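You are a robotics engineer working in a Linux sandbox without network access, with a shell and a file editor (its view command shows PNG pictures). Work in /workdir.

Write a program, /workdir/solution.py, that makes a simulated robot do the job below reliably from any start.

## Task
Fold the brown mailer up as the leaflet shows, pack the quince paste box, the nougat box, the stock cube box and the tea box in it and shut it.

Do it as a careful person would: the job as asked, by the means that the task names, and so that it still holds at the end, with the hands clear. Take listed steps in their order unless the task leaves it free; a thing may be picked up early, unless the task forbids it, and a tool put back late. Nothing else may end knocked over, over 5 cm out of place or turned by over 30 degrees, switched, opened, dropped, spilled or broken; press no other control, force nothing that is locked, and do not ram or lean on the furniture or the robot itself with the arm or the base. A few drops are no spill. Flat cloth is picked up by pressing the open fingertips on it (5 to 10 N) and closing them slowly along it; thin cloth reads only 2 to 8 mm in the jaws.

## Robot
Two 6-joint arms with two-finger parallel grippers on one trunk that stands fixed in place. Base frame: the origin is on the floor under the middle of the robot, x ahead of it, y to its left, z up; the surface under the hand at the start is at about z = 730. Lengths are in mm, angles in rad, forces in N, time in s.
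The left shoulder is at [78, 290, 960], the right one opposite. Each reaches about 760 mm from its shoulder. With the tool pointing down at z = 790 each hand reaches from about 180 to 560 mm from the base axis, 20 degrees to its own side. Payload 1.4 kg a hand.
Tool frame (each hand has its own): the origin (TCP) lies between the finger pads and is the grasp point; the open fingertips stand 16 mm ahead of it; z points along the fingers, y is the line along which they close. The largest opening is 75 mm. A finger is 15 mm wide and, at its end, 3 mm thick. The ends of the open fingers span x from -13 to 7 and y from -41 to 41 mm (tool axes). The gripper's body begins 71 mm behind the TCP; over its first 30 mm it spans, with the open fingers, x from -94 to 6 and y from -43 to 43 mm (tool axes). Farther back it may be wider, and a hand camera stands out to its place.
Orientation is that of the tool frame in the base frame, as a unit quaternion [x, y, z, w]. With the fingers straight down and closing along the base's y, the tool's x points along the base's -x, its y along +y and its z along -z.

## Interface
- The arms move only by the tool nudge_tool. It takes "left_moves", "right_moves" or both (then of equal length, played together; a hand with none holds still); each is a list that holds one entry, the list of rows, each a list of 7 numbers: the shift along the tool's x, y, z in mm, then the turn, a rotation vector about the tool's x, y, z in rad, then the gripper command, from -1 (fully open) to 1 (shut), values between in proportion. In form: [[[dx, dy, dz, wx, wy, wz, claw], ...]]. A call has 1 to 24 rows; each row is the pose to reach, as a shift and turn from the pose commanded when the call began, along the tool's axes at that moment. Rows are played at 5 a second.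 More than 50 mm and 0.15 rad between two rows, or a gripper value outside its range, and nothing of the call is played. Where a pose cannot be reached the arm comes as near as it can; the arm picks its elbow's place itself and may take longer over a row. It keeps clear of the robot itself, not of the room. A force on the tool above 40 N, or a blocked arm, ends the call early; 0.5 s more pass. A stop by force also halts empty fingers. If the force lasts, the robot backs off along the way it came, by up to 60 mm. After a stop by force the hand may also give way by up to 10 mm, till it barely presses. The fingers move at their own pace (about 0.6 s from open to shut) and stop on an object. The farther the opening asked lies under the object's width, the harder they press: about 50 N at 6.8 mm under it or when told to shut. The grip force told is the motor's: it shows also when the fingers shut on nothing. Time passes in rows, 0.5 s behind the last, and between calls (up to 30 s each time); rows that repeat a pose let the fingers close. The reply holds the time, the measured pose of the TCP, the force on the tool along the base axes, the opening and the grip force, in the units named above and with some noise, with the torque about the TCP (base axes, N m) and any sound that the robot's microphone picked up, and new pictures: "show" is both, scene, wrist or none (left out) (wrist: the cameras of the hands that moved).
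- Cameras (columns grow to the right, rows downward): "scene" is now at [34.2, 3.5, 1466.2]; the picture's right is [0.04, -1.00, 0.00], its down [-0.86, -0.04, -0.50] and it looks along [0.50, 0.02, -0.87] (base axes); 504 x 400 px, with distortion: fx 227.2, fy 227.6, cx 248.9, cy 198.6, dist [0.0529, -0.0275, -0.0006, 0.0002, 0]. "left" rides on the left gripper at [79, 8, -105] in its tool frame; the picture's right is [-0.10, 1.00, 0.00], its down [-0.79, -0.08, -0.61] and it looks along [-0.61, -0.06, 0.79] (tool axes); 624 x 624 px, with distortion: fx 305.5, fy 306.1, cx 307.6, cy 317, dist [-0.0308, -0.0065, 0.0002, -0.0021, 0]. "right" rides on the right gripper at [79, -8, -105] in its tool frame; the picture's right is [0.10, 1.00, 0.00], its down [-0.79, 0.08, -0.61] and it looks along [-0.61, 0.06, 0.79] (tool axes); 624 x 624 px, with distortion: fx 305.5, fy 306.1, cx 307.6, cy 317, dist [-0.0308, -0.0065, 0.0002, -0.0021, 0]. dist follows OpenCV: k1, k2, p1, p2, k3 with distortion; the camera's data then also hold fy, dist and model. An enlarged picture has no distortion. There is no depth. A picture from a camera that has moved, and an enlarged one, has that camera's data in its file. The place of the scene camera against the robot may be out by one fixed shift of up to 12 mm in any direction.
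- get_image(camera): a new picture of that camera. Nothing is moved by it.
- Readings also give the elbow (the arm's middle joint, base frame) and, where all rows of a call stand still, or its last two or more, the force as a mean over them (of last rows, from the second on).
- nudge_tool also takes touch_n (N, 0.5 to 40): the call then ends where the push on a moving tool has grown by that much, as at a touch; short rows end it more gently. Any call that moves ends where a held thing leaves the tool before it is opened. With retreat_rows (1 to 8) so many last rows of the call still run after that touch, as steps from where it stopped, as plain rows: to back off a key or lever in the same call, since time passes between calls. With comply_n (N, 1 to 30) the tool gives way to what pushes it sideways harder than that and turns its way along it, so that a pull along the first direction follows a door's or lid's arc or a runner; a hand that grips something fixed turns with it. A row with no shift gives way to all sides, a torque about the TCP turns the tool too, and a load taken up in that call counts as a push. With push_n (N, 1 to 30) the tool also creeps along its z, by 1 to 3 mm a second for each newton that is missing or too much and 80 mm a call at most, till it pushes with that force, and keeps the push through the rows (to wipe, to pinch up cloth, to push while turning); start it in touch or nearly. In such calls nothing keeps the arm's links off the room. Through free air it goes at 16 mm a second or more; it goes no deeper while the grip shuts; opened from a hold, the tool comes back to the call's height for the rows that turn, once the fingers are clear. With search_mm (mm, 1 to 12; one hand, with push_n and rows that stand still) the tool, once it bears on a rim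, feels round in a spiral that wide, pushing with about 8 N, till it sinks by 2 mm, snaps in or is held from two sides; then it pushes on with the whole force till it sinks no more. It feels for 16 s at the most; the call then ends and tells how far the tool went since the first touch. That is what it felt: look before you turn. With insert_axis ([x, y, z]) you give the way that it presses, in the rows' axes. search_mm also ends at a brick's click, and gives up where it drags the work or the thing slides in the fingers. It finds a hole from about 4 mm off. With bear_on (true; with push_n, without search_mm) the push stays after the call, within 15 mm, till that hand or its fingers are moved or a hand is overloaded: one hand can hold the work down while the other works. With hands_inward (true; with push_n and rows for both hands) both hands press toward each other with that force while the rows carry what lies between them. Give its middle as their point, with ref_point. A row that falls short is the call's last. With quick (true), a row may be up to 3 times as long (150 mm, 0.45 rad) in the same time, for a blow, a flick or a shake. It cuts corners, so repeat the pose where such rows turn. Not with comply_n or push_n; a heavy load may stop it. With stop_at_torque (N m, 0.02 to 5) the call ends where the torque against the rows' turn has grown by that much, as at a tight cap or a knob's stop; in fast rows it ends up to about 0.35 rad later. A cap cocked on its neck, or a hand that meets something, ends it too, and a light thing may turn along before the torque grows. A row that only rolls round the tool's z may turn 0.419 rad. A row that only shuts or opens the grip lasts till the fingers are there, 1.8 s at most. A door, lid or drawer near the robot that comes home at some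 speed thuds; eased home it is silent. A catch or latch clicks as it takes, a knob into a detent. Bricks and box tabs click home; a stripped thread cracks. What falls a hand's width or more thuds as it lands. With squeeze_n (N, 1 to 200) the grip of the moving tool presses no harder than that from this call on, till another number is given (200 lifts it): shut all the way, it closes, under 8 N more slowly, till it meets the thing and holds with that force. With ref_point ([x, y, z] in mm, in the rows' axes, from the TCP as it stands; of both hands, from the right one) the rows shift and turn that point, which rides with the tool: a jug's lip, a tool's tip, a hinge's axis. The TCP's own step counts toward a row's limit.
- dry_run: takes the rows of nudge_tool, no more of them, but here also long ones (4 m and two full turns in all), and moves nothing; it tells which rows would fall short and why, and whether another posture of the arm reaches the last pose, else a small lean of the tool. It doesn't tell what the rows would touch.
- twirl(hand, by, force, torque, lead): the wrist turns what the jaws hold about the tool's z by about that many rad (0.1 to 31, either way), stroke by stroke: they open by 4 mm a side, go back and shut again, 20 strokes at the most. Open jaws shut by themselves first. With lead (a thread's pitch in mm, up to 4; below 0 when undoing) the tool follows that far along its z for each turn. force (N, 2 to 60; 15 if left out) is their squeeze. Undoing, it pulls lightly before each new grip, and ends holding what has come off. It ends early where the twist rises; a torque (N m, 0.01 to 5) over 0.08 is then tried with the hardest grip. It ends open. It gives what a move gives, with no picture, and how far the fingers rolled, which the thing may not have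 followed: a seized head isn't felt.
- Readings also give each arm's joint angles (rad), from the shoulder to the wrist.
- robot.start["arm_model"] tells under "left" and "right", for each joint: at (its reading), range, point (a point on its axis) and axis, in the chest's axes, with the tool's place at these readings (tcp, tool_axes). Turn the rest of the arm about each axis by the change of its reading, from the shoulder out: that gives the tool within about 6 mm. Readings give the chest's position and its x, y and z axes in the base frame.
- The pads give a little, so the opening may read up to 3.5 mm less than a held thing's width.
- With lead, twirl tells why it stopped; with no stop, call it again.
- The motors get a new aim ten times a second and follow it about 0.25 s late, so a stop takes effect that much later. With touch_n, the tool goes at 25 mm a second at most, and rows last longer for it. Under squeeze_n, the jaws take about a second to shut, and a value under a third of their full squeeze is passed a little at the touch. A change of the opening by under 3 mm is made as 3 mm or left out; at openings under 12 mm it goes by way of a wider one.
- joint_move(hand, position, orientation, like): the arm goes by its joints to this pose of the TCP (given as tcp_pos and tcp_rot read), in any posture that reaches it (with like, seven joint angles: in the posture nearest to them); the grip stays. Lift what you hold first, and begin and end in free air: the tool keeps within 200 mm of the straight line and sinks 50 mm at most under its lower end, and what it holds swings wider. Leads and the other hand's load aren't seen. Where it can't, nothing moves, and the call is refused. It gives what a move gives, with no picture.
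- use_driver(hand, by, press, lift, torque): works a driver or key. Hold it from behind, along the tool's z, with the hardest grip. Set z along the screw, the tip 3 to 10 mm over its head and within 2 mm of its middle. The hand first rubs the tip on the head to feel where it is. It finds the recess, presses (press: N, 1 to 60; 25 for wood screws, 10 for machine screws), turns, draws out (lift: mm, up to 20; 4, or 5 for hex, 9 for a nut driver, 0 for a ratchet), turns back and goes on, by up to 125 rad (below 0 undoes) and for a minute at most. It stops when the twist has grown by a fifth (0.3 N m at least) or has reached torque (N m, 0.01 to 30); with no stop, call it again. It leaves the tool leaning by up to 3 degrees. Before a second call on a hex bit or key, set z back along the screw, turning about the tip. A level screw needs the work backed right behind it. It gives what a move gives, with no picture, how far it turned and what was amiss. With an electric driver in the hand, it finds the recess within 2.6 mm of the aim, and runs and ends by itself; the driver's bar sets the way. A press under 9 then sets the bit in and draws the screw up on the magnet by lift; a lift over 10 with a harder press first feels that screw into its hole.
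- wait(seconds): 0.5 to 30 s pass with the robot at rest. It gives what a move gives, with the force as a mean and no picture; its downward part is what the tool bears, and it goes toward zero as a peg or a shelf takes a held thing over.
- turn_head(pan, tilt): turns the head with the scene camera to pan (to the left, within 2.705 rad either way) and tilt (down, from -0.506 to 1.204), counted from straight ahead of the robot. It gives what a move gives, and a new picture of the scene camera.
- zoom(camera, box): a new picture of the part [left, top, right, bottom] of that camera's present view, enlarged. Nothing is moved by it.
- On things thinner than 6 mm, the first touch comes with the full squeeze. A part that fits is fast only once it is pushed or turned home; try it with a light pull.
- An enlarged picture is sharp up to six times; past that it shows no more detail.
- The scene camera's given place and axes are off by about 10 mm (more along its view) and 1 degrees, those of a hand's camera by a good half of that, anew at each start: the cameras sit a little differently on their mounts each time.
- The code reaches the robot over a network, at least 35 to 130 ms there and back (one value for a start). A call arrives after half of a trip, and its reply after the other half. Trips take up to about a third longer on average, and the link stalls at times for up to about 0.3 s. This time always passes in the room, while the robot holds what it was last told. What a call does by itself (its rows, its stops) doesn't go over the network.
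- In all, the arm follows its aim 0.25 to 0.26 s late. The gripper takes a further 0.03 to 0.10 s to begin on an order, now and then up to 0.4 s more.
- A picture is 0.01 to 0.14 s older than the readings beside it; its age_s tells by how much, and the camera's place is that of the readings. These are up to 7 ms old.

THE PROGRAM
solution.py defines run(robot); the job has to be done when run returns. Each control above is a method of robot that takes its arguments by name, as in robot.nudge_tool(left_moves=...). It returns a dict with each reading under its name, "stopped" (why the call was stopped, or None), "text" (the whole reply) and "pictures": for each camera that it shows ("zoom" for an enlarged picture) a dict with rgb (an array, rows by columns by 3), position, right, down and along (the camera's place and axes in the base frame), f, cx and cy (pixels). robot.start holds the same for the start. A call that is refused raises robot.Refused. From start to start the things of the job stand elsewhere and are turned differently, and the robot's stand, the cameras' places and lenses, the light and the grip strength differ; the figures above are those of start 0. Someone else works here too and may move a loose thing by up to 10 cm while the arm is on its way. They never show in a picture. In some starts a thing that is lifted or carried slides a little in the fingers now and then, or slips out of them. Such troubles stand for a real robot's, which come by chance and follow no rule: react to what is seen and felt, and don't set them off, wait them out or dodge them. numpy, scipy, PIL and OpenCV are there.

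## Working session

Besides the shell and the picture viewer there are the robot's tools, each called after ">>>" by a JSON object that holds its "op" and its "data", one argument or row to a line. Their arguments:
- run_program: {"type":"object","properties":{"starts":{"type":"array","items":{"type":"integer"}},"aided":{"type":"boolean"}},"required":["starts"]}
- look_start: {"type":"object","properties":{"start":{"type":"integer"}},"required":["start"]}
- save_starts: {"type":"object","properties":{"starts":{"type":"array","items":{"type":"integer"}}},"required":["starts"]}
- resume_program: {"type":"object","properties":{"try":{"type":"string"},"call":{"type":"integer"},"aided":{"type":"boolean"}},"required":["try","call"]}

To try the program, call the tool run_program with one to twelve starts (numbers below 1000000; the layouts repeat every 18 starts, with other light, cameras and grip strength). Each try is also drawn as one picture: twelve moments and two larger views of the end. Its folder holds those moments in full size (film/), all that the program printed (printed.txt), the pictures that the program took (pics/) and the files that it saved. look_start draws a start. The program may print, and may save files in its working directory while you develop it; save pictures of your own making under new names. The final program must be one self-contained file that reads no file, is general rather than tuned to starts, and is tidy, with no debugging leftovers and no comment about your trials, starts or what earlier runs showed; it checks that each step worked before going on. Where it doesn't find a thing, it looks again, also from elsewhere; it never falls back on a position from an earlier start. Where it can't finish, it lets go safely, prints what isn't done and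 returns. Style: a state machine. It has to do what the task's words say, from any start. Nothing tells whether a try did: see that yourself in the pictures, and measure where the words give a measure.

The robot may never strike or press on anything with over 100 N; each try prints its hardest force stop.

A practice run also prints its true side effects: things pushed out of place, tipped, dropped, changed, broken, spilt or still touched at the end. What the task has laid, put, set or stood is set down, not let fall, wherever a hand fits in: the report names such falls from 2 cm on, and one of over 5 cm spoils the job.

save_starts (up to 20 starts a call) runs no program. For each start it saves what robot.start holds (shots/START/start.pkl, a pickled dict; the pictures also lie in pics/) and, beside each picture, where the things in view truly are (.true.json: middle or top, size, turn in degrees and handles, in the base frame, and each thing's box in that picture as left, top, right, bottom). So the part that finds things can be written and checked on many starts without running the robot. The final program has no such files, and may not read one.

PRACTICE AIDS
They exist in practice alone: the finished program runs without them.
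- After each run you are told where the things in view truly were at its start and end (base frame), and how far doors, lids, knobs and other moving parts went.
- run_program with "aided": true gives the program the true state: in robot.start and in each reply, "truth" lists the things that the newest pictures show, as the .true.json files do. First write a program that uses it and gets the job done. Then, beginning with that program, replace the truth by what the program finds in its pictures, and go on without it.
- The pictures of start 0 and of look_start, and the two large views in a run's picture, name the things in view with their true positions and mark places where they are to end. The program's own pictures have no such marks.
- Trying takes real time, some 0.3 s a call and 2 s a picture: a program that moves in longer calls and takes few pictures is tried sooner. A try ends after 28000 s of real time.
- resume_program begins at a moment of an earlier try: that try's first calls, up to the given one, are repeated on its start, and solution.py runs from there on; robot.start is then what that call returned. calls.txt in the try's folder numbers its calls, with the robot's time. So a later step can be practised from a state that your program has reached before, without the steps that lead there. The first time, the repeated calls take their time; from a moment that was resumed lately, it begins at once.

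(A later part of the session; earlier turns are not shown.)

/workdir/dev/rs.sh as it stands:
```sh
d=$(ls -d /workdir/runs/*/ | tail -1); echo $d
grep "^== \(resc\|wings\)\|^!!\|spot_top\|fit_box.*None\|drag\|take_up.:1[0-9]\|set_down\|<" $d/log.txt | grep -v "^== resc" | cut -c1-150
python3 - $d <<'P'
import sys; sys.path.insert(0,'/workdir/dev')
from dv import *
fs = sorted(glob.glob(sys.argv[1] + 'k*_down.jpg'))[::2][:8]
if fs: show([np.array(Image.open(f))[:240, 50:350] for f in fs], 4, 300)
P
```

```bash
cd /workdir/dev; sh rs.sh
```

```text
/workdir/runs/154_start203/
!! pack Trouble('injected drop 60') pack:2004,lay_in:2461
   spot_top [459.6 -92.4 802. ] [91.9  6.1 70.6] | true [464.0, -93.0, 800.0] -156.0 2
[310]   set_down r:8 w=52.2/25 lag=[-3 -2 -2] F=[0 0 0]
[323]   set_down r:11 w=52.2/26 lag=[-1  0  2] F=[ 1 -1  3]
!! pack Trouble('the left hand finds no free way to [401. -12. 827.]') pack:2004,lay_in:2456,reach:1353
[342]   set_down l:8 w=49.6/25 lag=[-1 -1  0] F=[ 0 -1  3]
!! pack Trouble('the left hand finds no free way to [401. -12. 827.]') pack:2004,lay_in:2462,lay_in:2017,reach:1353
[359]   set_down l:8 w=49.6/25 lag=[-1 -1  0] F=[ 0 -2  4]
!! pack Trouble('the left hand finds no free way to [401. -12. 827.]') pack:2004,lay_in:2462,lay_in:2017,reach:1353
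[376]   set_down l:8 w=49.6/25 lag=[-2 -3 -1] F=[0 0 0]
!! pack Trouble('the left hand finds no free way to [401. -12. 827.]') pack:2004,lay_in:2462,lay_in:2017,reach:1353
[393]   set_down l:8 w=49.6/26 lag=[ 0 -1 -1] F=[ 0 -1  0]
!! pack Trouble('the left hand finds no free way to [401. -12. 827.]') pack:2004,lay_in:2462,lay_in:2017,reach:1353
[410]   set_down l:8 w=49.6/26 lag=[-2 -2  1] F=[-1 -1  2]
!! pack Trouble('the left hand finds no free way to [401. -12. 827.]') pack:2004,lay_in:2462,lay_in:2017,reach:1353
[427]   set_down l:8 w=49.6/25 lag=[-1 -2 -1] F=[0 1 1]
!! pack Trouble('the left hand finds no free way to [401. -12. 827.]') pack:2004,lay_in:2462,lay_in:2017,reach:1353
[444]   set_down l:8 w=49.6/24 lag=[-1 -1  0] F=[0 0 2]
```

```bash
cd /workdir/dev; wc -l *.py | tail -30; cat build.sh; cat ex.sh; cat /tmp/x.py
```

```text
   110 a_math.py
   172 b_arm.py
   209 c_rig.py
    15 clicks.py
    79 d_view.py
    20 dv.py
   196 e_blank.py
    38 e_room.py
    74 f_boxes.py
    54 f_cal.py
    65 fake.py
    46 g_table.py
   222 h_poses.py
   308 i_bench.py
   777 j_job.py
    37 k_run.py
  2322 lib.py
    20 ls.py
   330 s.py
    21 s2.py
    14 s3.py
     8 sheet.py
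    11 sm.py
     2 sub.py
    10 t.py
    13 v1.py
   125 z_dev.py
  5298 total
cd /workdir/dev; cat a_math.py b_arm.py c_rig.py d_view.py e_blank.py e_room.py f_cal.py f_boxes.py g_table.py h_poses.py i_bench.py j_job.py k_run.py > lib.py; cat lib.py "$@" > ../solution.py; python3 -m py_compile ../solution.py
# ex.sh RUN CALL 'python settings' : resume with /tmp/x.py
f=$(ls /workdir/runs/$1/ck$(printf %04d $2)_*.pkl | tail -1)
echo "RESUME='$f'; $3" > /tmp/set.py; sh /workdir/dev/build.sh z_dev.py /tmp/set.py /tmp/x.py; echo $f
PATIENCE = 8
_lay_in = Job.lay_in
def lay_in(self, name, hand, grasp):
    if DROPS.get(name):
        d = DROPS[name].pop(0); rig, w = self.rig, PLACES[name][2]
        tail, place = -SIDE[hand] * U if w else slope(0), shifted(place_of(name), (0, -SHORT_OF_PLACE.get(name, 0), 0))
        tool = self.base @ min((place @ flat_pose(0, 0, turn, 0) @ grasp for turn in (0, math.pi)), key=lambda T: T[:3, 2] @ tail)
        arm = rig.arms[hand]; track = self.reach(hand, shifted(tool, UP * (72 - w)), arm.opening)
        Q = np.array([r[0] for r in track.rows]); t = np.linspace(0, len(Q) - 1, 200); fine = np.array([np.interp(t, np.arange(len(Q)), c) for c in Q.T]).T
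        i = next(i for i, q in enumerate(fine) if np.linalg.norm((arm.tool(q) - tool)[:2, 3]) <= d + 1)
        track.rows = track.rows[:int(t[i]) + 1]; track.add(fine[i]).hold(1).hold(3, BOXES[name][1] + 14)
        rig.play(track); arm.cargo = np.zeros((0, 4))
        raise Trouble(f'injected drop {d}')
    return _lay_in(self, name, hand, grasp)
Job.lay_in = lay_in
_look_down = Bench.look_down
def look_down(self, hand, point):
    v = _look_down(self, hand, point); keep(self.rig, v.rgb.copy(), 'down'); return v
Bench.look_down = look_down
Q_, T_, S_, N_ = PLACES
DROPS = dict(zip(PLACES, DR))
_spot_top = spot_top
def spot_top(views, name, near):
    r = _spot_top(views, name, near); t = truth(RIG[0].robot.last)[0].get(name, {}); note('   spot_top', r, None if r is None else carry(inv(JOB[0].base), r), '| true', t.get('centre'), t.get('yaw'), t.get('tilt')); return r
```

```bash
cd /workdir/dev; cat j_job.py
```

```text
# ---------------------------------------------------------------- the job

STATES = ("survey", "calibrate", "lay_out", "clear", "place", "lift", "walls", "prop", "ears", "raise_side", "roll_side", "catch_side",
          "squeeze_side", "lock_side", "pack", "rescue", "wings", "tuck", "crease", "catch_lid", "shut", "press_lid", "recover")
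PLACES = {"quince paste box": (-33, 4, 0), "tea box": (33, 4, 0),           # u, v and the height of the underside
          "stock cube box": (0, 28, 19), "nougat box": (0, -21, 19)}
SHORT_OF_PLACE = {"stock cube box": 36}             # so near to the lid there is no room for the hand
WAY_IN = (((0, 0, 12),), ((0, -1, 34), (0, -8, 22), (0, -7, 15)))           # straight down, and round the box before it
CALIBRATION_POSES = ((-120, 60, 900, 0, 0, 0), (-30, 170, 850, 0, 0, 85), (-70, 190, 810, -90, 50, 0), (-160, 40, 820, -20, 45, 70),
                     (-60, -60, 830, -90, 15, -60), (-140, 0, 820, 0, 35, -50), (-30, 60, 840, -150, 25, 10), (-90, 20, 800, 0, 0, 20))
SIDE_PANELS = (" outer", " top", " inner")
SIDE_SHAPES = ((0, 0, 0), (8, 41, 0), (50, 3, 3), (52, 46, 66), (90, 85, 95))      # outer wall, top and inner wall, left alone
LID_SHAPES = [{"lid": lid, "tuck": tuck} for lid, tuck in ((0, 0), (0, 43), (10, 75), (35, 80), (57, 80), (57, 45), (75, 95), (90, 90))]
MIDDLE = pose(None, (*BLANK_MIDDLE, 0))
ROOMY = 390                                         # at a nearer site, a side wall swings up against the robot's plate


def turn_of(base):
    return math.degrees(wrap(yaw_of(base) + math.pi / 2))


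def place_of(name):
    """The pose of a packed box in the mailer's axes."""
    u, v, w = PLACES[name]
    return flat_pose(u, v, 0 if w else math.pi / 2, HALF + w + BOXES[name][2] / 2)


def hand_for(box):
    return "left" if box[1, 3] > 0 else "right"


class Job(Bench):
    """The states of the job; each does its step, checks it and gives the name of the next one."""

    def __init__(self, robot):
        super().__init__(robot)
        self.first = self.second = None             # the hands in the order in which they hold the front wall
        self.side = self.site = self.work_x = None  # the second hand's side, and where the mailer is worked on
        self.calibrated, self.locked = [], []
        self.slides, self.missed = 0, Counter()     # how often the blank was slid, and the ways that did not work
        self.failures, self.failed = Counter(), None
        self.lid_rest = 0                           # the angle to which the lid springs back

    # ---- getting ready

    def survey(self):
        rig = self.rig
        rig.anchor(*SIDE)
        rig.play(*[Track(arm).swing(arm.joints_for(park_pose(hand)), 75).hold(2) for hand, arm in rig.arms.items()])
        for _ in range(2):
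            base, match = spot_blank(rig.look(TABLE_TOP))
            eye, self.base, share = settle_eye(rig.look(corners(base, {}), 40), base)
            if match > 0.6 and share > 0.6:
                break
        else:
            raise Trouble("the flat mailer is not found")
        rig.eye = eye
        self.table = Table(rig.look(TABLE_TOP))
        return "calibrate"

    def calibrate(self):
        rig, hand = self.rig, next(hand for hand in SIDE if hand not in self.calibrated)
        side, views = SIDE[hand], []
        x, y = carry(self.base, MIDDLE[:3, 3])[:2]
        for dx, dy, z, azimuth, tilt, roll in CALIBRATION_POSES:
            goal = pose(tilted(side * azimuth, tilt, side * roll), (max(min(x, 440) + dx, 310), y + side * dy, z))
            if self.reachable(hand, goal, opening=75):
                rig.play(self.reach(hand, goal, 75).hold(2), show="wrist")
                views.append(rig.hand_view(hand))
                views[-1].poses = panel_poses(self.base, {})
        self.park(hand)
        if self.locate() > 3:
            return "calibrate"
        count, scatter = calibrate(rig.arms[hand], views)
        if count < 4 or scatter > 1.8 or np.abs(rig.arms[hand].errors / ERROR_SPREAD).max() > 4.5:
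            rig.arms[hand].set_errors(np.zeros(22))
            raise Trouble(f"the {hand} hand's pictures do not agree with the mailer")
        rig.white[hand] = np.median([view.balance() for view in views], 0)
        self.calibrated.append(hand)
        return "calibrate" if len(self.calibrated) < 2 else "lay_out"

    def lay_out(self):
        """Moves the head camera's place to where the arms say it is, and chooses where to work."""
        rig = self.rig
        drift = np.mean([arm.drift() for arm in rig.arms.values()], 0) * (1, 1, 0)
        for arm in rig.arms.values():
            arm.set_errors(arm.errors - np.r_[drift, np.zeros(19)])
        rig.eye, self.base = shifted(rig.eye, -drift), shifted(self.base, -drift)
        self.table = Table(rig.look(TABLE_TOP))
        self.work_x = max(425, self.table.near + 105)
        nearer = 1 if turn_of(self.base) < 0 else -1
        self.side = max((nearer, -nearer), key=lambda side: min(self.site_at(side)[0, 3], ROOMY))
        self.first, self.second = ("left", "right")[::self.side]
        self.site = self.site_at(self.side)
        return "clear"

    def site_at(self, side):
        """Where on this side the flat mailer can lie for its first creases, clear of the leaflet."""
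        sites = [standing(x, 166 * side, -105 * side) for x in np.arange(self.work_x - 25, 365, -3)]
        return next((site for site in sites if self.table.before_leaflet(corners(site, {})) > 20), sites[-1])

    def packing_grasp(self, name, hand, box, spare=0):
        """The grasp by which a box that lies so can be taken up to be packed, or None."""
        grasps = [flat_pose(0, 0, turn, 0) @ box_grasp(name, 31, 13 if PLACES[name][2] else 15) for turn in (0, math.pi)]
        return next((G for G in grasps if self.reachable(hand, box @ G, shifted(box @ G, UP * 45), opening=75, spare=spare)), None)

    def out_of_the_way(self, name, box, spare=4):
        """Whether a box that lies so is clear of all the folding and can be packed from there."""
        balls, hand = box_balls(name, box), hand_for(box)
        swept = np.linspace(*[carry(T, MIDDLE[:3, 3]) for T in (self.base, self.site)], 8)
        return (np.abs(balls[:, 1]).min() > 395 and room_between(balls, np.c_[swept, np.full(8, 240)]) > 10
                and all(room_between(balls, other) > 30 for other in self.other_boxes(name))
                and self.table.within(balls) > 25 and self.packing_grasp(name, hand, box, spare) is not None)

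    def places_aside(self, name, hand):
        places = (flat_pose(x, y * SIDE[hand], 0, TABLE + BOXES[name][2] / 2) for y in (435, 420, 465, 495, 525) for x in range(320, 610, 15))
        return (place for place in places if self.out_of_the_way(name, place, 10))

    def plan_clearing(self, name, hand, box, play=20):
        """A grasp on the box, for fingers that are open wider than it by so much play, and a place aside to put it, or None."""
        def possible(T):
            return self.reachable(hand, T, shifted(T, UP * 45), opening=75)

        turns = [flat_pose(0, 0, turn, 0) for turn in (0, math.pi)]
        grasps = [turn @ box_grasp(name, tilt) for tilt in (0, 15, -15, 30, -30, 42, -42, 52) for turn in turns]
        grasps = [grasp for grasp in grasps if possible(box @ grasp) and self.fits(hand, box @ grasp, BOXES[name][1] + play, name)]
        return next(((grasp, place @ turn) for place in self.places_aside(name, hand) if grasps for grasp in grasps for turn in turns
                     if possible(place @ turn @ grasp)), None)

    def put_aside(self, name):
        """Moves a box out of the way, or, if it cannot be taken up where it lies, toward there."""
        hand, plan = hand_for(self.boxes[name]), []
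        if not self.plan_clearing(name, hand, self.boxes[name]):
            place = next(self.places_aside(name, hand), pose(None, (420, 420 * SIDE[hand], 0)))
            self.drag(name, hand, place[:3, 3])
            return

        def choose_grasp(box):
            plan[:] = self.plan_clearing(name, hand, box) or ()
            if not plan:
                raise Trouble(f"no grasp is found on the {name}")
            return plan[0]

        self.pick(name, hand, choose_grasp)
        self.lay_down(name, hand, *plan)

    def clear(self):
        for name in BOXES:
            self.find_box(name)
        astray = {name: box for name, box in self.boxes.items() if not self.out_of_the_way(name, box)}
        if not astray:
            return "place"
        self.put_aside(next((name for name, box in astray.items() if self.plan_clearing(name, hand_for(box), box)), min(astray)))
        return "clear"

    def plan_sliding(self):
        """The hand, the side and the slot by which the blank can be slid farthest toward its site, and its poses on the way."""
        turn = wrap(yaw_of(self.site) - yaw_of(self.base))
        goal = self.site @ MIDDLE @ flat_pose(0, 0, np.clip(turn, -0.12, 0.12), 0)      # the fingertip has play in the slot
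        distance, angle = gap(self.base @ MIDDLE, goal)
        way = [blend(self.base @ MIDDLE, goal, share) @ inv(MIDDLE) for share in np.linspace(0, 1, 3 + int(max(distance, 120 * angle) / 24))]
        for i, base in list(enumerate(way))[1:]:
            while self.table.before_leaflet(corners(base, {})) < 15:
                way[i] = base = shifted(base, (-5, 0, 0))
        best = (0,)
        for hand, side, v, lean, flip in itertools.product(SIDE, (1, -1), (29.5, -29.5), (1, -1), (1, -1)):
            arm, keys = self.rig.arms[hand], [Frame(base, side).pose(slot_key(v, lean, flip)) for base in way]
            if self.reachable(hand, shifted(keys[0], UP * 50), keys[0], opening=14):
                q, steps = arm.solve(keys[0])[0], 0
                for key in keys[1:]:
                    raised = arm.solve(shifted(key, UP * 50), q)[1]
                    q, miss = arm.solve(key, q)
                    if max(miss, raised) > 1 or q[2] < BENT + 0.1 or arm.body_room(q, 14) < 25:
                        break
                    steps += 1
                best = max(best, (steps / 2 ** self.missed[hand, side, (v, lean, flip)], steps, v, lean, hand, side, flip))
        if not best[0]:
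            raise Trouble("no way is found to slide the flat mailer")
        _, steps, v, lean, hand, side, flip = best
        return hand, side, (v, lean, flip), way[:steps + 1]

    def at_site(self):
        distance, angle = gap(self.base, self.site)
        too_near = min(self.site[0, 3], ROOMY) - self.base[0, 3]
        return max(distance / 18, angle / 0.07, too_near / 7) < max(1, 0.25 + self.slides / 4)

    def place(self):
        self.locate()
        if self.at_site():
            return "lift"
        hand, side, slot, way = self.plan_sliding()
        self.rig.play(self.reach(hand, slot_key(*slot, w=50), 14, self.frame(hand, side)))
        if not self.undisturbed():
            return "place"
        track = self.track(hand, side).line(slot_key(*slot, w=9), step=12).hold(2).line(slot_key(*slot), step=3).press(-3 * UP, 2)
        track.line(slot_key(*slot, du=-6), slot_key(*slot, du=6), slot_key(*slot), step=3).hold(2)
        keys, track.frame = [Frame(base, side).pose(slot_key(*slot)) for base in way], Frame()
        for A, B in zip(keys, keys[1:]):
            track.line(B, step=6, turn=0.05, force=1.5 * unit(B[:3, 3] - A[:3, 3] + 1e-6) - 3 * UP)
        self.rig.play(track.hold(2).press(SLACK, 2).line(shifted(keys[-1], UP * 50), step=15))
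        self.base, self.slides = way[-1], self.slides + 1
        self.park(hand)
        self.locate()
        if gap(self.base @ MIDDLE, way[-1] @ MIDDLE)[0] > 0.6 * gap(way[0] @ MIDDLE, way[-1] @ MIDDLE)[0] + 5:
            self.missed[hand, side, slot] += 1
        return "place"

    # ---- back wall and front wall

    def lift(self):
        """One hand pins the back wall; the other pushes the front edge toward it till the base rises, and so creases it."""
        rig, hand = self.rig, self.first
        track = self.approach(self.second, back_pin(70), 0, self.side)
        rig.play(track.line(back_pin(11), step=15).hold(1).line(back_pin(2.6), step=3).press((0, -5, -16)).hold(1))
        if self.angles.get("base", 0) > 12:
            return "walls"

        def arc(tilt, r=165):
            return front_edge(56.5 - r * cosd(tilt), r * sind(tilt))

        track = self.approach(hand, front_edge(-123, 50), 50, self.side)
        track.line(front_edge(-119, 6), step=12).line(front_edge(-119, 0), step=3).hold(1).line(front_edge(-104, 0), step=3).hold(1)
        track.line(front_edge(-109, 0), force=(0, 4, -1)).press((0, 10, -1), 2).hold(1)
        for tilt in np.arange(2.5, 71, 2.5):
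            track.line(arc(tilt), force=base_load(tilt, 10, min(2, tilt / 7.5)))
        track.hold(2).line(arc(55), force=base_load(55, 5, 0), step=10).line(arc(40, 170), force=SLACK, step=10)
        rig.play(track.line(arc(40, 240)))
        self.angles["base"] = 20
        self.locate("base")
        if self.angles["base"] < 12:
            raise Trouble("the base has not risen")
        return "walls"

    def pinch_base(self):
        """Pinches the front wall while it is still in line with the risen base."""
        tilt = self.angles["base"] + 1
        track = self.reach(self.first, front_grip(tilt + 2, 0, 75, tilt + 2), 36, self.frame(self.first, self.side))
        self.rig.play(track.hold(1).line(front_grip(tilt, 0, 24, tilt), step=12).hold(1).hold(4, 0))
        self.check_pinch(self.first, "front wall")

    def walls(self):
        """Rolls the base over the back wall to crease that, lays it down again and creases the front wall."""
        rig, hand, pin, side = self.rig, self.first, self.second, self.side
        if not self.hold:
            self.pinch_base()

        def roll(tilts, load):
            track = self.track(hand, side)
            for tilt in tilts:
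                track.line(front_grip(tilt, 0, 24, tilt), step=12, force=front_load(tilt, base_load(tilt, *load(tilt))))
            return track.hold(1)

        def creasing(tilt):
            return min(10, tilt / 9, 21 - tilt / 10), 2.7

        rig.play(roll(np.linspace(self.angles["base"] + 5, 92, 8), creasing), self.track(pin, side).press((0, -3, -9), 10))
        self.angles = {"base": 92}
        rig.play(self.track(pin, side).press((0, 0, -4), 1).line(shifted(back_pin(6), (0, 20, 0)), step=10, force=SLACK)
                 .line(shifted(back_pin(33), (-35, 140, 0))))
        self.park(pin)
        peak = next((tilt for tilt in (138, 134, 130) if self.reachable(hand, self.frame(hand, side).pose(front_grip(tilt, 0, 24, tilt)))), 126)
        rig.play(roll(np.linspace(102, peak, 4), creasing).press(front_load(peak, (0, -4, -13))).hold(1))
        track = roll(np.linspace(peak - 8, 80, 6), lambda tilt: ((tilt - 80) / 7.5, (tilt - 80) / 30))
        for tilt in range(70, -1, -10):
            moment = min(300, (80 - tilt) * 13)
            track.line(front_grip(80, 0, 24, tilt), step=12, force=front_load(80, -(2 + moment / 113 / max(cosd(tilt), 0.5)) * UP, moment))
< truncated lines 269-484 >
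...le > 0.12) or distance > 30:
            self.take_hold(hand)
            self.bring(self.packing_site(hand))
            self.let_go(89)
            self.locate("lid")

        def choose_grasp(box):
            grasp = self.packing_grasp(name, hand, box)
            if grasp is None:
                raise Trouble(f"no grasp is found on the {name}")
            return grasp

        self.lay_in(name, hand, self.pick(name, hand, choose_grasp))
        self.locate("lid")
        if box_shown(rig.look(corners(self.base, self.angles)), name, self.base @ self.packed[name]) < 0.5:
            del self.packed[name]
            raise Trouble(f"the {name} does not lie in its place")
        return "pack"

    def lay_in(self, name, hand, grasp):
        """Lays the carried box into the mailer and parks the hand."""
        rig, w = self.rig, PLACES[name][2]
        tail, place = -SIDE[hand] * U if w else slope(0), shifted(place_of(name), (0, -SHORT_OF_PLACE.get(name, 0), 0))
        tool = min((place @ flat_pose(0, 0, turn, 0) @ grasp for turn in (0, math.pi)), key=lambda T: T[:3, 2] @ tail)
        for _ in range(3):
            rig.play(self.reach(hand, shifted(self.base @ tool, UP * (72 - w)), rig.arms[hand].opening).hold(1), carrying=True)
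            self.check_grip(hand, name)
            if self.undisturbed():
                break
        tool = self.base @ tool
        rig.play(rig.track(hand).line(shifted(tool, UP * (72 - w)), step=8), carrying=True)
        self.set_down(hand, tool, np.array(WAY_IN[name == "nougat box"]) @ self.base[:3, :3].T)
        rig.play(rig.track(hand).hold(3, BOXES[name][1] + 5))
        if name in SHORT_OF_PLACE:
            self.push_back(hand, tool)
        else:
            rig.play(rig.track(hand).line(shifted(tool, UP * (75 - w)), step=12))
        self.packed[name] = place_of(name)
        self.park(hand)

    def rescue(self):
        """Takes a box that has fallen into the mailer or against it aside again, or draws it to where it lies flat and free."""
        rig, name = self.rig, self.next_box()
        near, (_, width, height) = spot_box(rig.look(TABLE_TOP), name), BOXES[name]
        u, v, _ = (0, 0, 0) if near is None else carry(inv(self.base), near)
        hands = list(SIDE)[::1 if u < 0 else -1]
        views = [self.look_down(hands[0], carry(self.base, (u + step, min(v, 15), 0))) for step in (-40, 40)]
        self.park(hands[0])
        top = spot_top(views, name, carry(self.base, (u, v, 0)))
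        if top is None:
            self.find_box(name)
            return "pack"
        box, place = fit_box(views[0], name, top - UP * height), self.base @ place_of(name)
        self.boxes[name] = pose(None, top - UP * height / 2) if box is None else box
        if box is not None and max(np.divide(gap(like(box, place), place), (8, 0.15))) < 1:
            self.packed[name] = inv(self.base) @ self.boxes.pop(name)
            return "pack"
        for hand in hands if box is not None and self.failures["rescue"] % 2 == 0 else ():
            plan = self.plan_clearing(name, hand, box, 10)
            if plan:
                rig.play(self.reach(hand, shifted(box @ plan[0], UP * 60), width + 12).hold(2))
                self.take_up(name, hand, plan[0])
                self.lay_down(name, hand, *plan)
                return "pack"
        outward = self.off_walls(top)
        self.drag(name, hands[0], top + 80 * unit(outward) if outward.any() else place[:3, 3], max(35, TABLE + 95 - top[2]))
        return "pack"

    # ---- shutting

    def twist_wing(self, hand, first):
        """Pinches a wing and turns it about its crease, as a push on the flat wing would bend the lid instead."""
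        self.rig.play(self.approach(hand, wing_pinch(first, 72), 36).line(wing_pinch(first), step=12).hold(1).hold(4, 0))
        self.check_pinch(hand, "wing")
        track = self.track(hand)
        for angle in (*np.linspace(first + 6, 70, 10), 70, 58, 46, 35):
            track.line(wing_pinch(angle), force=np.r_[SLACK, -140 * UP * (len(track.rows) < 12)])
        self.rig.play(track.hold(3, 30).line(wing_pinch(35, 72)))
        self.angles[hand + " wing"] = 33

    def wings(self):
        """Folds a wing, and presses it nearly flat on the lid so that it springs back to a right angle."""
        rig, hand = self.rig, next((hand for hand in SIDE if self.angles.get(hand + " wing", 0) < 82), None)
        if hand is None:
            return "tuck"
        self.take_hold(OTHER[hand])
        name, site = hand + " wing", standing(self.work_x - 12, 0, 0)
        if gap(self.base, site)[0] > 12 or gap(self.base, site)[1] > 0.06:
            self.bring(site)
        rig.play(self.holding(89, 10, 250).hold(1))
        self.locate("lid")
        if self.angles.get(name, 0) < 30:
            self.twist_wing(hand, self.angles.get(name, 0))
        first = self.angles[name]
        track = self.approach(hand, wing_pose(first, off=18, r=72), 50).line(wing_pose(first, off=18), step=15)
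        for angle in np.linspace(first, 120, 8):
            push = min(3.6, (angle - first) / 8)
            track.line(wing_pose(angle, give=2 * push * cosd(angle)), force=push * wing_push(angle), step=8)
        for angle, opening, push in ((130, 38, 3), (142, 28, 2), (152, 20, 1), (159, 15, 0)):
            track.line(wing_pose(angle, opening, 1.5), opening=opening, force=push * wing_push(110), step=5).hold(1)
        rig.play(track.hold(3))
        track = self.track(hand).line(wing_pose(130, 42), opening=42, step=8).line(wing_pose(90, 58, 9), opening=58, step=10)
        rig.play(track.hold(1).line(shifted(wing_pose(90, 58, 9), (60, 0, 25))))
        self.angles[name] = 88
        self.park(hand)
        self.let_go(89)
        self.see_wing(name)
        if self.angles[name] < 82:
            raise Trouble(f"the {name} is not folded")
        return "wings"

    def see_wing(self, name):
        self.recognise([{name: angle} for angle in (0, 30, 60, 88)], "lid", name)

    def tuck(self):
        rig, hand = self.rig, "right"
        rig.play(self.approach(hand, tuck_pinch(0, 75), 40).line(tuck_pinch(0), step=12).hold(1).hold(4, 0))
        self.check_pinch(hand, "tuck flap")
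        track = self.track(hand).press(tuck_load(0, 0, 4), 2)
        for tuck in range(8, 89, 8):
            track.line(tuck_pinch(tuck), force=tuck_load(tuck, min(220, tuck * 20), 4, min(2.2, tuck / 10)))
        track.hold(2)
        for tuck in (76, 65, 54, 44):
            track.line(tuck_pinch(tuck), force=tuck_load(tuck, (tuck - 44) * 5, (tuck - 44) / 11))
        rig.play(track.hold(3, 40).line(tuck_pinch(44, 75)))
        self.angles["tuck"] = 43
        return "crease"

    def cornering(self, track, corner, steps):
        """Leads a track through these steps of a way to take the corner between the tuck and the lid."""
        for step in steps:
            T, opening, load = corner(*step)
            track.line(T, opening=opening, step=5, force=load)
        return track

    def crease(self):
        """Folds the tuck farther, till its corner with the lid is cradled between the fingertips."""
        start, opening, _ = corner_press(0, 43, 44, 8, 8)
        track = self.approach("right", shifted(start, UP * 20), opening).line(start, step=10)
        self.cornering(track, corner_press, [(1, 45, 44, 8), (6, 50, 44, 8), (11, 56, 44, 8), (14, 62, 44, 8), (16, 68, 44, 8), (17, 74, 43, 7),
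                                             (17, 80, 42, 6), (17, 86, 41, 4), (16, 92, 40), (15, 98, 39), (14, 104, 38), (13, 110, 37),
                                             (12, 118, 36), (12, 126, 35)])
        self.rig.play(self.cornering(track, corner_cradle, [(12, 132), (15, 132), (19, 132)]).hold(1))
        self.angles["lid"] = 19
        return "shut"

    def see_lid(self):
        """From above, the lid hardly changes the mailer's outline: a hand's camera looks at it from the side."""
        self.rig.play(self.reach("right", LID_VIEW, 75, self.frame("right")).hold(2), show="wrist")
        view = self.rig.hand_view("right")
        self.park("right")
        base, self.angles, _ = best_fit(view, [(self.base, {**self.angles, **shape}) for shape in LID_SHAPES], ("lid", "tuck"))
        self.angles["lid"] = min(self.angles["lid"], 90)
        return self.angles["lid"], self.angles["tuck"]

    def catch_lid(self):
        """Cradles the corner again, with the tuck creased already; the other hand keeps the mailer from sliding back."""
        self.lid_rest = lid = self.angles["lid"] = self.angles["lid"] - 2
        tuck = min(self.angles["tuck"], 95)
        if lid > 20 and self.reachable("left", self.frame("left").pose(back_stop(76, 5))):
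            track = self.approach("left", back_stop(85, 45), 0).line(back_stop(76, 12), step=12).line(back_stop(66, 10), step=3)
            self.rig.play(track.hold(1).line(back_stop(66, 4), step=2).press(-8 * UP).hold(1))
        steps = [(lid, angle, np.clip((angle - tuck) / (132 - tuck), 0, 1), np.interp(lid + angle, (105, 135), (12, 0)), lid)
                 for angle in np.linspace(tuck - 15, 132, 12)]
        start, opening, _ = corner_cradle(*steps[0])
        track = self.approach("right", shifted(start, UP * 35), opening).line(start, step=8)
        self.rig.play(self.cornering(track, corner_cradle, steps).hold(1))
        return "shut"

    def shut(self):
        """Brings the tuck's end in behind the front wall, lets it spring against that and swings the finger away from it."""
        rig, hand, cradle = self.rig, "right", functools.partial(corner_cradle, rest=self.lid_rest)
        swing = [((lid - 3.5, 132), (lid, 132)) for lid in np.arange(67, self.angles["lid"] + 3, -7)[::-1]]
        self.angles.update(lid=40, tuck=85)
        if rig.lag(hand)[2] < -10:
            raise Trouble("the lid has slipped from the fingers")
        for steps in (*swing, ((69, 127, 0.8), (70, 122, 0.6)), ((70, 116, 0.5), (70, 110, 0.4))):
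            rig.correct(hand)
            rig.play(self.cornering(self.track(hand), cradle, steps).hold(1))
        rig.correct(hand)
        track = self.cornering(self.track(hand), cradle, ((70, 104, 0.3), (70, 98, 0)))
        for lid, pitch in ((72, 68), (75, 82), (79, 95)):
            track.line(lid_press(lid, pitch), opening=55, step=4, force=-4 * UP).hold(2)
        return self.press_down(track)

    def press_lid(self):
        """Comes down on a lid that is nearly shut."""
        start = lid_press(self.angles["lid"], 100)
        return self.press_down(self.approach("right", shifted(start, UP * 35), 55).line(start, step=6))

    def press_down(self, track):
        rig, shut = self.rig, lid_press(90, 100)
        rig.play(track.line(lid_press(84, 100), step=4, force=-6 * UP).hold(2).line(shut, step=4, force=-8 * UP).hold(5))
        rig.play(self.track("right").press(SLACK).line(shifted(shut, UP * 15), step=4).line(shifted(shut, UP * 110)),
                 self.track("left").press(SLACK))
        self.angles.update(lid=60, tuck=90)
        self.free("left")
        if self.see_lid()[0] < 84:
            raise Trouble("the lid does not stay shut")
        return "done"

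    # ---- after a step has failed

    def stop_work(self, keep_hold=False):
        """Takes the force off both hands and frees them, the one that holds the front wall last."""
        rig = self.rig
        rig.rest(0.5)
        rig.anchor(*SIDE)
        rig.take_over()
        holder = self.hold.hand if self.hold else self.first or "left"
        self.free(OTHER[holder])
        if not (keep_hold and self.hold and self.pinches(holder)):
            self.free(holder)

    def recover(self):
        """Frees the hands, sees what shape the mailer has and gives the state to go on from."""
        stage = STATES.index(self.failed)
        self.stop_work(keep_hold=STATES.index("prop") <= stage <= STATES.index("lock_side") and not self.failures["recover"])
        if stage <= STATES.index("place"):
            if self.failed != "survey":
                self.locate()
            return self.failed
        if stage <= STATES.index("prop"):
            return self.recover_walls()
        if stage <= STATES.index("lock_side"):
            return self.recover_side()
        if self.failed in ("pack", "rescue"):
            self.locate("lid")
            return "pack"
        if self.failed == "wings":
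            for hand in SIDE:
                self.see_wing(hand + " wing")
            return "wings"
        return self.recover_lid()

    def recover_walls(self):
        leg = self.second + " back ear"
        if not self.hold:
            shapes = ((0, 0, 0), (20, 0, 0), (45, 0, 0), (65, 0, 0), (65, 0, 62), (0, 35, 62), (-2, 67, 62))
            self.recognise([dict(zip(("base", "back", "front", leg), (*shape, 0))) for shape in shapes], "base", "back")
            if self.angles["back"] > 67:
                self.angles[leg] = -70
                return "ears"
            if self.angles["front"]:
                self.angles["back"] += self.angles["base"]
                self.take_hold(self.first, (self.side, 0))
        if self.hold:
            self.locate("back", "lid")
            return "prop" if self.angles["back"] > 52 else self.tip_back()
        if self.angles["base"] < 3:
            self.angles = {}
            return "clear"
        self.angles["back"] = 0
        if self.angles["base"] > 12 and not self.at_site():
            self.pinch_base()
            self.slide(self.first, [self.site], 0)
            self.free(self.first)
            self.locate("base")
        return "lift"

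    def tip_back(self):
        """Lays a back wall that has sunk down on the table again, to crease it anew."""
        self.bring(self.site)
        tilt, track = max(self.angles["back"], 20), self.track(self.first, self.side)
        for share in np.linspace(0.2, 1, 5):
            track.line(front_grip(89 + share * (tilt - 27), 0, 24, share * tilt), step=12)
        self.rig.play(track.hold(1))
        self.angles = {"base": tilt, "front": 62}
        self.locate("base")
        return "lift"

    def recover_side(self):
        if len(self.locked) == 2:
            if self.hold:
                self.let_go(87)
            self.locate("back", "lid")
            return "pack"
        outer = self.see_side()
        if outer < 15:
            if self.hold:
                self.let_go(87 if self.locked else 62)
            return "ears"
        if not self.hold:
            self.take_hold(OTHER[self.side_hand()])
        self.rig.play(self.holding(88 if self.locked else 86, 13, 200).hold(1))
        self.locate(*self.loose)
        return "catch_side" if outer < 80 else "lock_side"

    def recover_lid(self):
        self.recognise(LID_SHAPES)
        lid, tuck = self.see_lid()
        if lid < 20 and tuck < 55:
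            return "tuck" if tuck < 28 else "crease"
        return "catch_lid" if lid < 67 else "press_lid"
```

```bash
cd /workdir/dev; sed -n 266,490p j_job.py
```

```text
        for tilt in range(70, -1, -10):
            moment = min(300, (80 - tilt) * 13)
            track.line(front_grip(80, 0, 24, tilt), step=12, force=front_load(80, -(2 + moment / 113 / max(cosd(tilt), 0.5)) * UP, moment))
        track.hold(1)
        for angle, moment in ((100, 300), (112, 300), (120, 300), (90, 130)):
            track.line(front_grip(angle, 0), force=front_load(angle, -6 * UP, moment)).hold(2)
        rig.play(track)
        self.check_pinch(hand, "front wall")
        self.hold, self.angles = Hold(hand, side, 0, 24), {"front": 90, "back": 65}
        self.locate("back", "lid")
        if self.angles["back"] < 52:
            raise Trouble("the back wall does not stay up")
        return "prop"

    def prop(self):
        """Bends a back ear backward as a leg, which keeps the back wall up till the first side wall holds it."""
        rig, hand, side = self.rig, self.second, self.side
        turned = [standing(self.base[0, 3], 130 * side, -60 * side), standing(self.work_x + 15, 110 * side, -35 * side)]
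        self.bring(*turned)
        rig.play(self.holding(60, 10).hold(1))
        self.angles["front"] = 62
        self.locate("back", "lid")
        start = prop_pose(0, -20)
        track = self.approach(hand, shifted(start, (35, 0, 45)), 0).line(start, step=15)
        for angle in np.linspace(0, -140, 11):
            down = np.interp(-angle, (0, 25, 60, 110), (0, 1.5, 1.5, 0))
            track.line(prop_pose(angle), force=-min(1.8, -angle / 11) * wing_push(angle) - down * UP)
        track.hold(2)
        for angle in (-120, -100, -80, -60, -45):
            track.line(prop_pose(angle), force=-max(0, (-angle - 65) / 35) * wing_push(angle))
        rig.play(track.line(shifted(prop_pose(-45), (35, 0, 45))))
        self.angles.update({hand + " back ear": -70, "back": 69})
        self.park(hand)
        self.let_go(62)
        self.angles["base"] = -3
        self.locate("base", "back", "lid")
        if self.angles["back"] < 67:
            raise Trouble("the back wall is not propped up")
        return "ears"

    # ---- ears and side walls

    def side_hand(self):
        """The hand whose side of the mailer is to be folded next."""
        return self.second if self.locked else self.first

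    def fold_ear(self, hand, end):
        name, wall = (hand + " back ear", self.angles["back"]) if end > 0 else (hand + " front ear", 89)
        first, last = self.angles.get(name, 0), 175 if end > 0 else 152
        start = ear_pose(end, wall, first, 24)
        track = self.approach(hand, shifted(start, (55, 0, 55)), 0).line(start, step=15)
        for angle in np.linspace(first, last, int((last - first) / 15) + 1):
            track.line(ear_pose(end, wall, angle), force=min(1.8, (angle - first) / 11) * ear_push(end, wall, angle))
        track.hold(2)
        for angle in (135, 115, 95, 75, 60):
            track.line(ear_pose(end, wall, angle), force=max(0, (angle - 85) / 40) * ear_push(end, wall, angle))
        self.rig.play(track.line(shifted(ear_pose(end, wall, 60), (55, 0, 55))))
        self.angles[name] = 80

    def ears(self):
        hand = self.side_hand()
        self.take_hold(OTHER[hand])
        self.bring(standing(self.work_x, 0, -8 * self.side * len(self.locked)))
        self.angles["back"] = 88 if self.locked else 80
        self.rig.play(self.holding(89, 11, 120).hold(1))
        self.locate("back", "lid")
        for end in (1, -1):
            self.fold_ear(hand, end)
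        self.locate("back", "lid")
        return "raise_side"

    def raise_side(self):
        """The holding hand lifts the mailer so that a finger gets under the side wall, which then raises it."""
        rig, hand = self.rig, self.side_hand()
        angle, lift = (87, 34) if self.locked else (82, 36)
        under = shifted(side_pose(0, 0), UP * 12)
        track = self.reach(hand, shifted(under, (55, 0, 30)), 0, self.frame(hand)).line(shifted(under, (50, 0, 0)), step=15)
        rig.play(track, self.holding(angle + 3, lift=lift))
        rig.play(self.track(hand).line(under, step=12).hold(1))
        rig.play(self.track(hand).line(side_pose(20, 26), step=8), self.holding(angle).press(front_load(angle, -13 * UP, 80)).hold(1))
        self.angles.update({hand + " outer": 14, hand + " top": 6, hand + " inner": 6})
        self.locate(hand + " outer", hand + " inner", "back", "lid")
        return self.stand_side(self.track(hand), 25)

    def stand_side(self, track, first):
        """With a fingertip behind the side wall, pushes that on from this angle till it is upright."""
        hand = self.side_hand()
        for outer in range(first, 91, 5):
            track.line(side_pose(outer, outer + min(14, outer - 19)), force=1.9 * side_push(outer + 20))
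        self.rig.play(track.hold(1))
        self.rig.play(self.holding(88 if self.locked else 86, 13, 200).hold(1))
        self.angles.update({hand + " outer": 89, hand + " top": 7, hand + " inner": 6, hand + " front ear": 90, hand + " back ear": 90})
        self.locate("back", "lid")
        return "roll_side"

    def roll_side(self):
        """Rolls the inner wall over the ears, till the fingers stand astride the double wall."""
        track = self.track(self.side_hand())
        for inner, opening in ((120, 0), (135, 10), (150, 24), (165, 36), (180, 36)):
            track.line(side_pose(90, inner, opening), opening=opening, step=6, force=7.5 * side_push(inner))
        return self.straddle_side(track.hold(1), ((36, 53, 10, 8), (33, 46, 9, 4), (29, 36, 6, 0)))

    def straddle_side(self, track, steps):
        for opening, w, down, clear in steps:
            track.line(shifted(side_fork(opening, w), clear * U), opening=opening, force=-down * UP, step=4).hold(2)
        self.rig.play(track)
        return "squeeze_side"

    def catch_side(self):
        """Gets hold again of a side wall that has sprung back, rolled over or not."""
        hand = self.side_hand()
        outer, top, inner = (self.angles[hand + name] for name in SIDE_PANELS)
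        if top + inner < 60:
            start = shifted(side_pose(outer, outer + top + inner), -15 * side_push(outer))
            return self.stand_side(self.approach(hand, shifted(start, (45, 0, 0)), 0).line(start, step=12), 5 * int(outer / 5))
        start = side_lever(outer, 18, 10)
        track = self.approach(hand, shifted(start, (35, 0, 35)), 38).line(start, step=12)
        for share in np.linspace(0, 1, 9):
            angle = outer + (90 - outer) * share
            track.line(side_lever(angle, 18), step=6, force=5 * share * side_push(angle))
        return self.straddle_side(track.hold(2).line(side_lever(90, 0), turn=0.06), ((33, 43, 8, -5), (29, 36, 6, 0)))

    def squeeze_side(self):
        """Squeezes the double wall, so lightly that the fingers can slide, and strokes the inner wall down, its tabs into their slots."""
        rig, hand = self.rig, self.side_hand()
        rig.clicks = 0
        rig.play(self.track(hand).line(side_fork(25, 27, 4), opening=25, force=SLACK, step=8).hold(2))
        if rig.lag(hand)[2] > 12:
            raise Trouble(f"the fingers are not astride the {hand} side wall")
        rig.play(self.track(hand).hold(1, 0).line(side_fork(13, 24, 7), step=2).hold(5), squeeze_n=21)
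        for stroke, (push, down) in enumerate([(14, 25)] + 3 * [(16, 28)]):
            if rig.clicks > 1:
                break
            if stroke == 2:
                rig.play(self.track(hand).hold(5), squeeze_n=30)
            track = self.track(hand).press((push, 0, 0)).press((push, 1.5, -10), 2).press((push, 3.3, -down), 8)
            rig.play(track.hold(1).press(SLACK), squeeze_n=16)
        rig.play(self.track(hand).hold(3, 30).line(side_fork(26, 75)))
        self.angles.update({hand + " outer": 90, hand + " top": 85, hand + " inner": 95})
        self.park(hand)
        if self.see_side() < 80:
            raise Trouble(f"the {hand} side wall has sprung back")
        self.angles[hand + " outer"] = 90
        self.locate("back", "lid")
        return "lock_side"

    def see_side(self):
        """Finds the shape of the side wall in work; gives the angle of its outer wall."""
        names = [self.side_hand() + name for name in SIDE_PANELS]
        self.recognise([dict(zip(names, shape)) for shape in SIDE_SHAPES], names[0], "back", "lid")
        return self.angles[names[0]]

    def lock_side(self):
        """Presses on the double wall, each time nearer to its inner edge, till the fingertips feel that edge."""
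        rig, hand, way, heights = self.rig, self.side_hand(), np.array([-0.1, 0.15, -1]), []
        self.approach(hand, side_top(96, 80), 0)
        for u in (96, 93, 90, 87, 84, 105, 102, 99):
            rig.play(self.track(hand).line(side_top(u, 72)).hold(3))
            rig.correct(hand, 0.8)
            rig.play(self.track(hand).line(side_top(u, 68)).hold(2).line(side_top(u, 60), step=3, force=6 * way).hold(2))
            track, height = self.track(hand), rig.lag(hand)[2]
            on_top = height > max(heights, default=-5) - 2
            if on_top:
                track.press(14 * way, 2).hold(1).press(22 * way, 2).hold(3)
                heights.append(height)
            rig.play(track.press(SLACK).line(side_top(u, 80)))
            if (heights and not on_top) or rig.lag(hand)[2] < -12:
                break
        self.park(hand)
        if self.see_side() < 80 or not (heights and rig.clicks > 1 or self.failures["lock_side"]):
            raise Trouble(f"the {hand} side wall is not locked")
        self.angles.update({hand + " outer": 90, hand + " top": 89, hand + " inner": 91, "back": 88})
        self.locked.append(hand)
        if len(self.locked) == 2:
            self.bring(self.packing_site("left"))
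        self.let_go(87)
        self.locate("back", "lid")
        return "ears" if len(self.locked) < 2 else "pack"

    # ---- packing

    def packing_site(self, hand):
        """Where the mailer stands for this hand to lay a box lengthwise: turned so that the wrist passes the lid."""
        return standing(self.work_x, 0, 27 * SIDE[hand])

    def push_back(self, hand, tool):
        """With the front finger, pushes the box just laid in back against the back wall."""
        def finger(v, roll):
            R = rot(U * math.radians(roll)) @ (inv(self.base) @ tool)[:3, :3]
            return touching(R, (7, -np.sign(R[1, 1]) * 27.5, 16), (0, v, 28))

        track = self.track(hand, 1).line(finger(-35, 13), step=5)
        for v in range(-30, 13, 6):
            track.line(finger(v, np.interp(v, (-35, 0), (13, 25))))
        self.rig.play(track.hold(2).line(finger(-2, 25), step=5).line(shifted(finger(-2, 25), (0, -20, 70)), step=12))

    def next_box(self):
        return next((name for name in PLACES if name not in self.packed), None)

    def off_walls(self, point):
        """The way to a point from the nearest one within the mailer's walls."""
        u, v, _ = carry(inv(self.base), point)
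        return self.base[:3, :2] @ (u - np.clip(u, -95, 95), v - np.clip(v, -56.5, 56.5))

    def pack(self):
        rig, name = self.rig, self.next_box()
        if name is None:
            return "wings"
        self.locate("lid")
        near = spot_box(rig.look(TABLE_TOP), name)
        if np.linalg.norm(self.off_walls(near)) < 75 if near is not None else name not in self.boxes:
            return "rescue"
        self.find_box(name)
        hand, w = hand_for(self.boxes[name]), PLACES[name][2]
        if self.packing_grasp(name, hand, self.boxes[name], 2) is None:
            self.put_aside(name)
            return "pack"
        distance, angle = gap(self.base, self.packing_site(hand))
        if (w and angle > 0.12) or distance > 30:
            self.take_hold(hand)
            self.bring(self.packing_site(hand))
            self.let_go(89)
            self.locate("lid")

        def choose_grasp(box):
```

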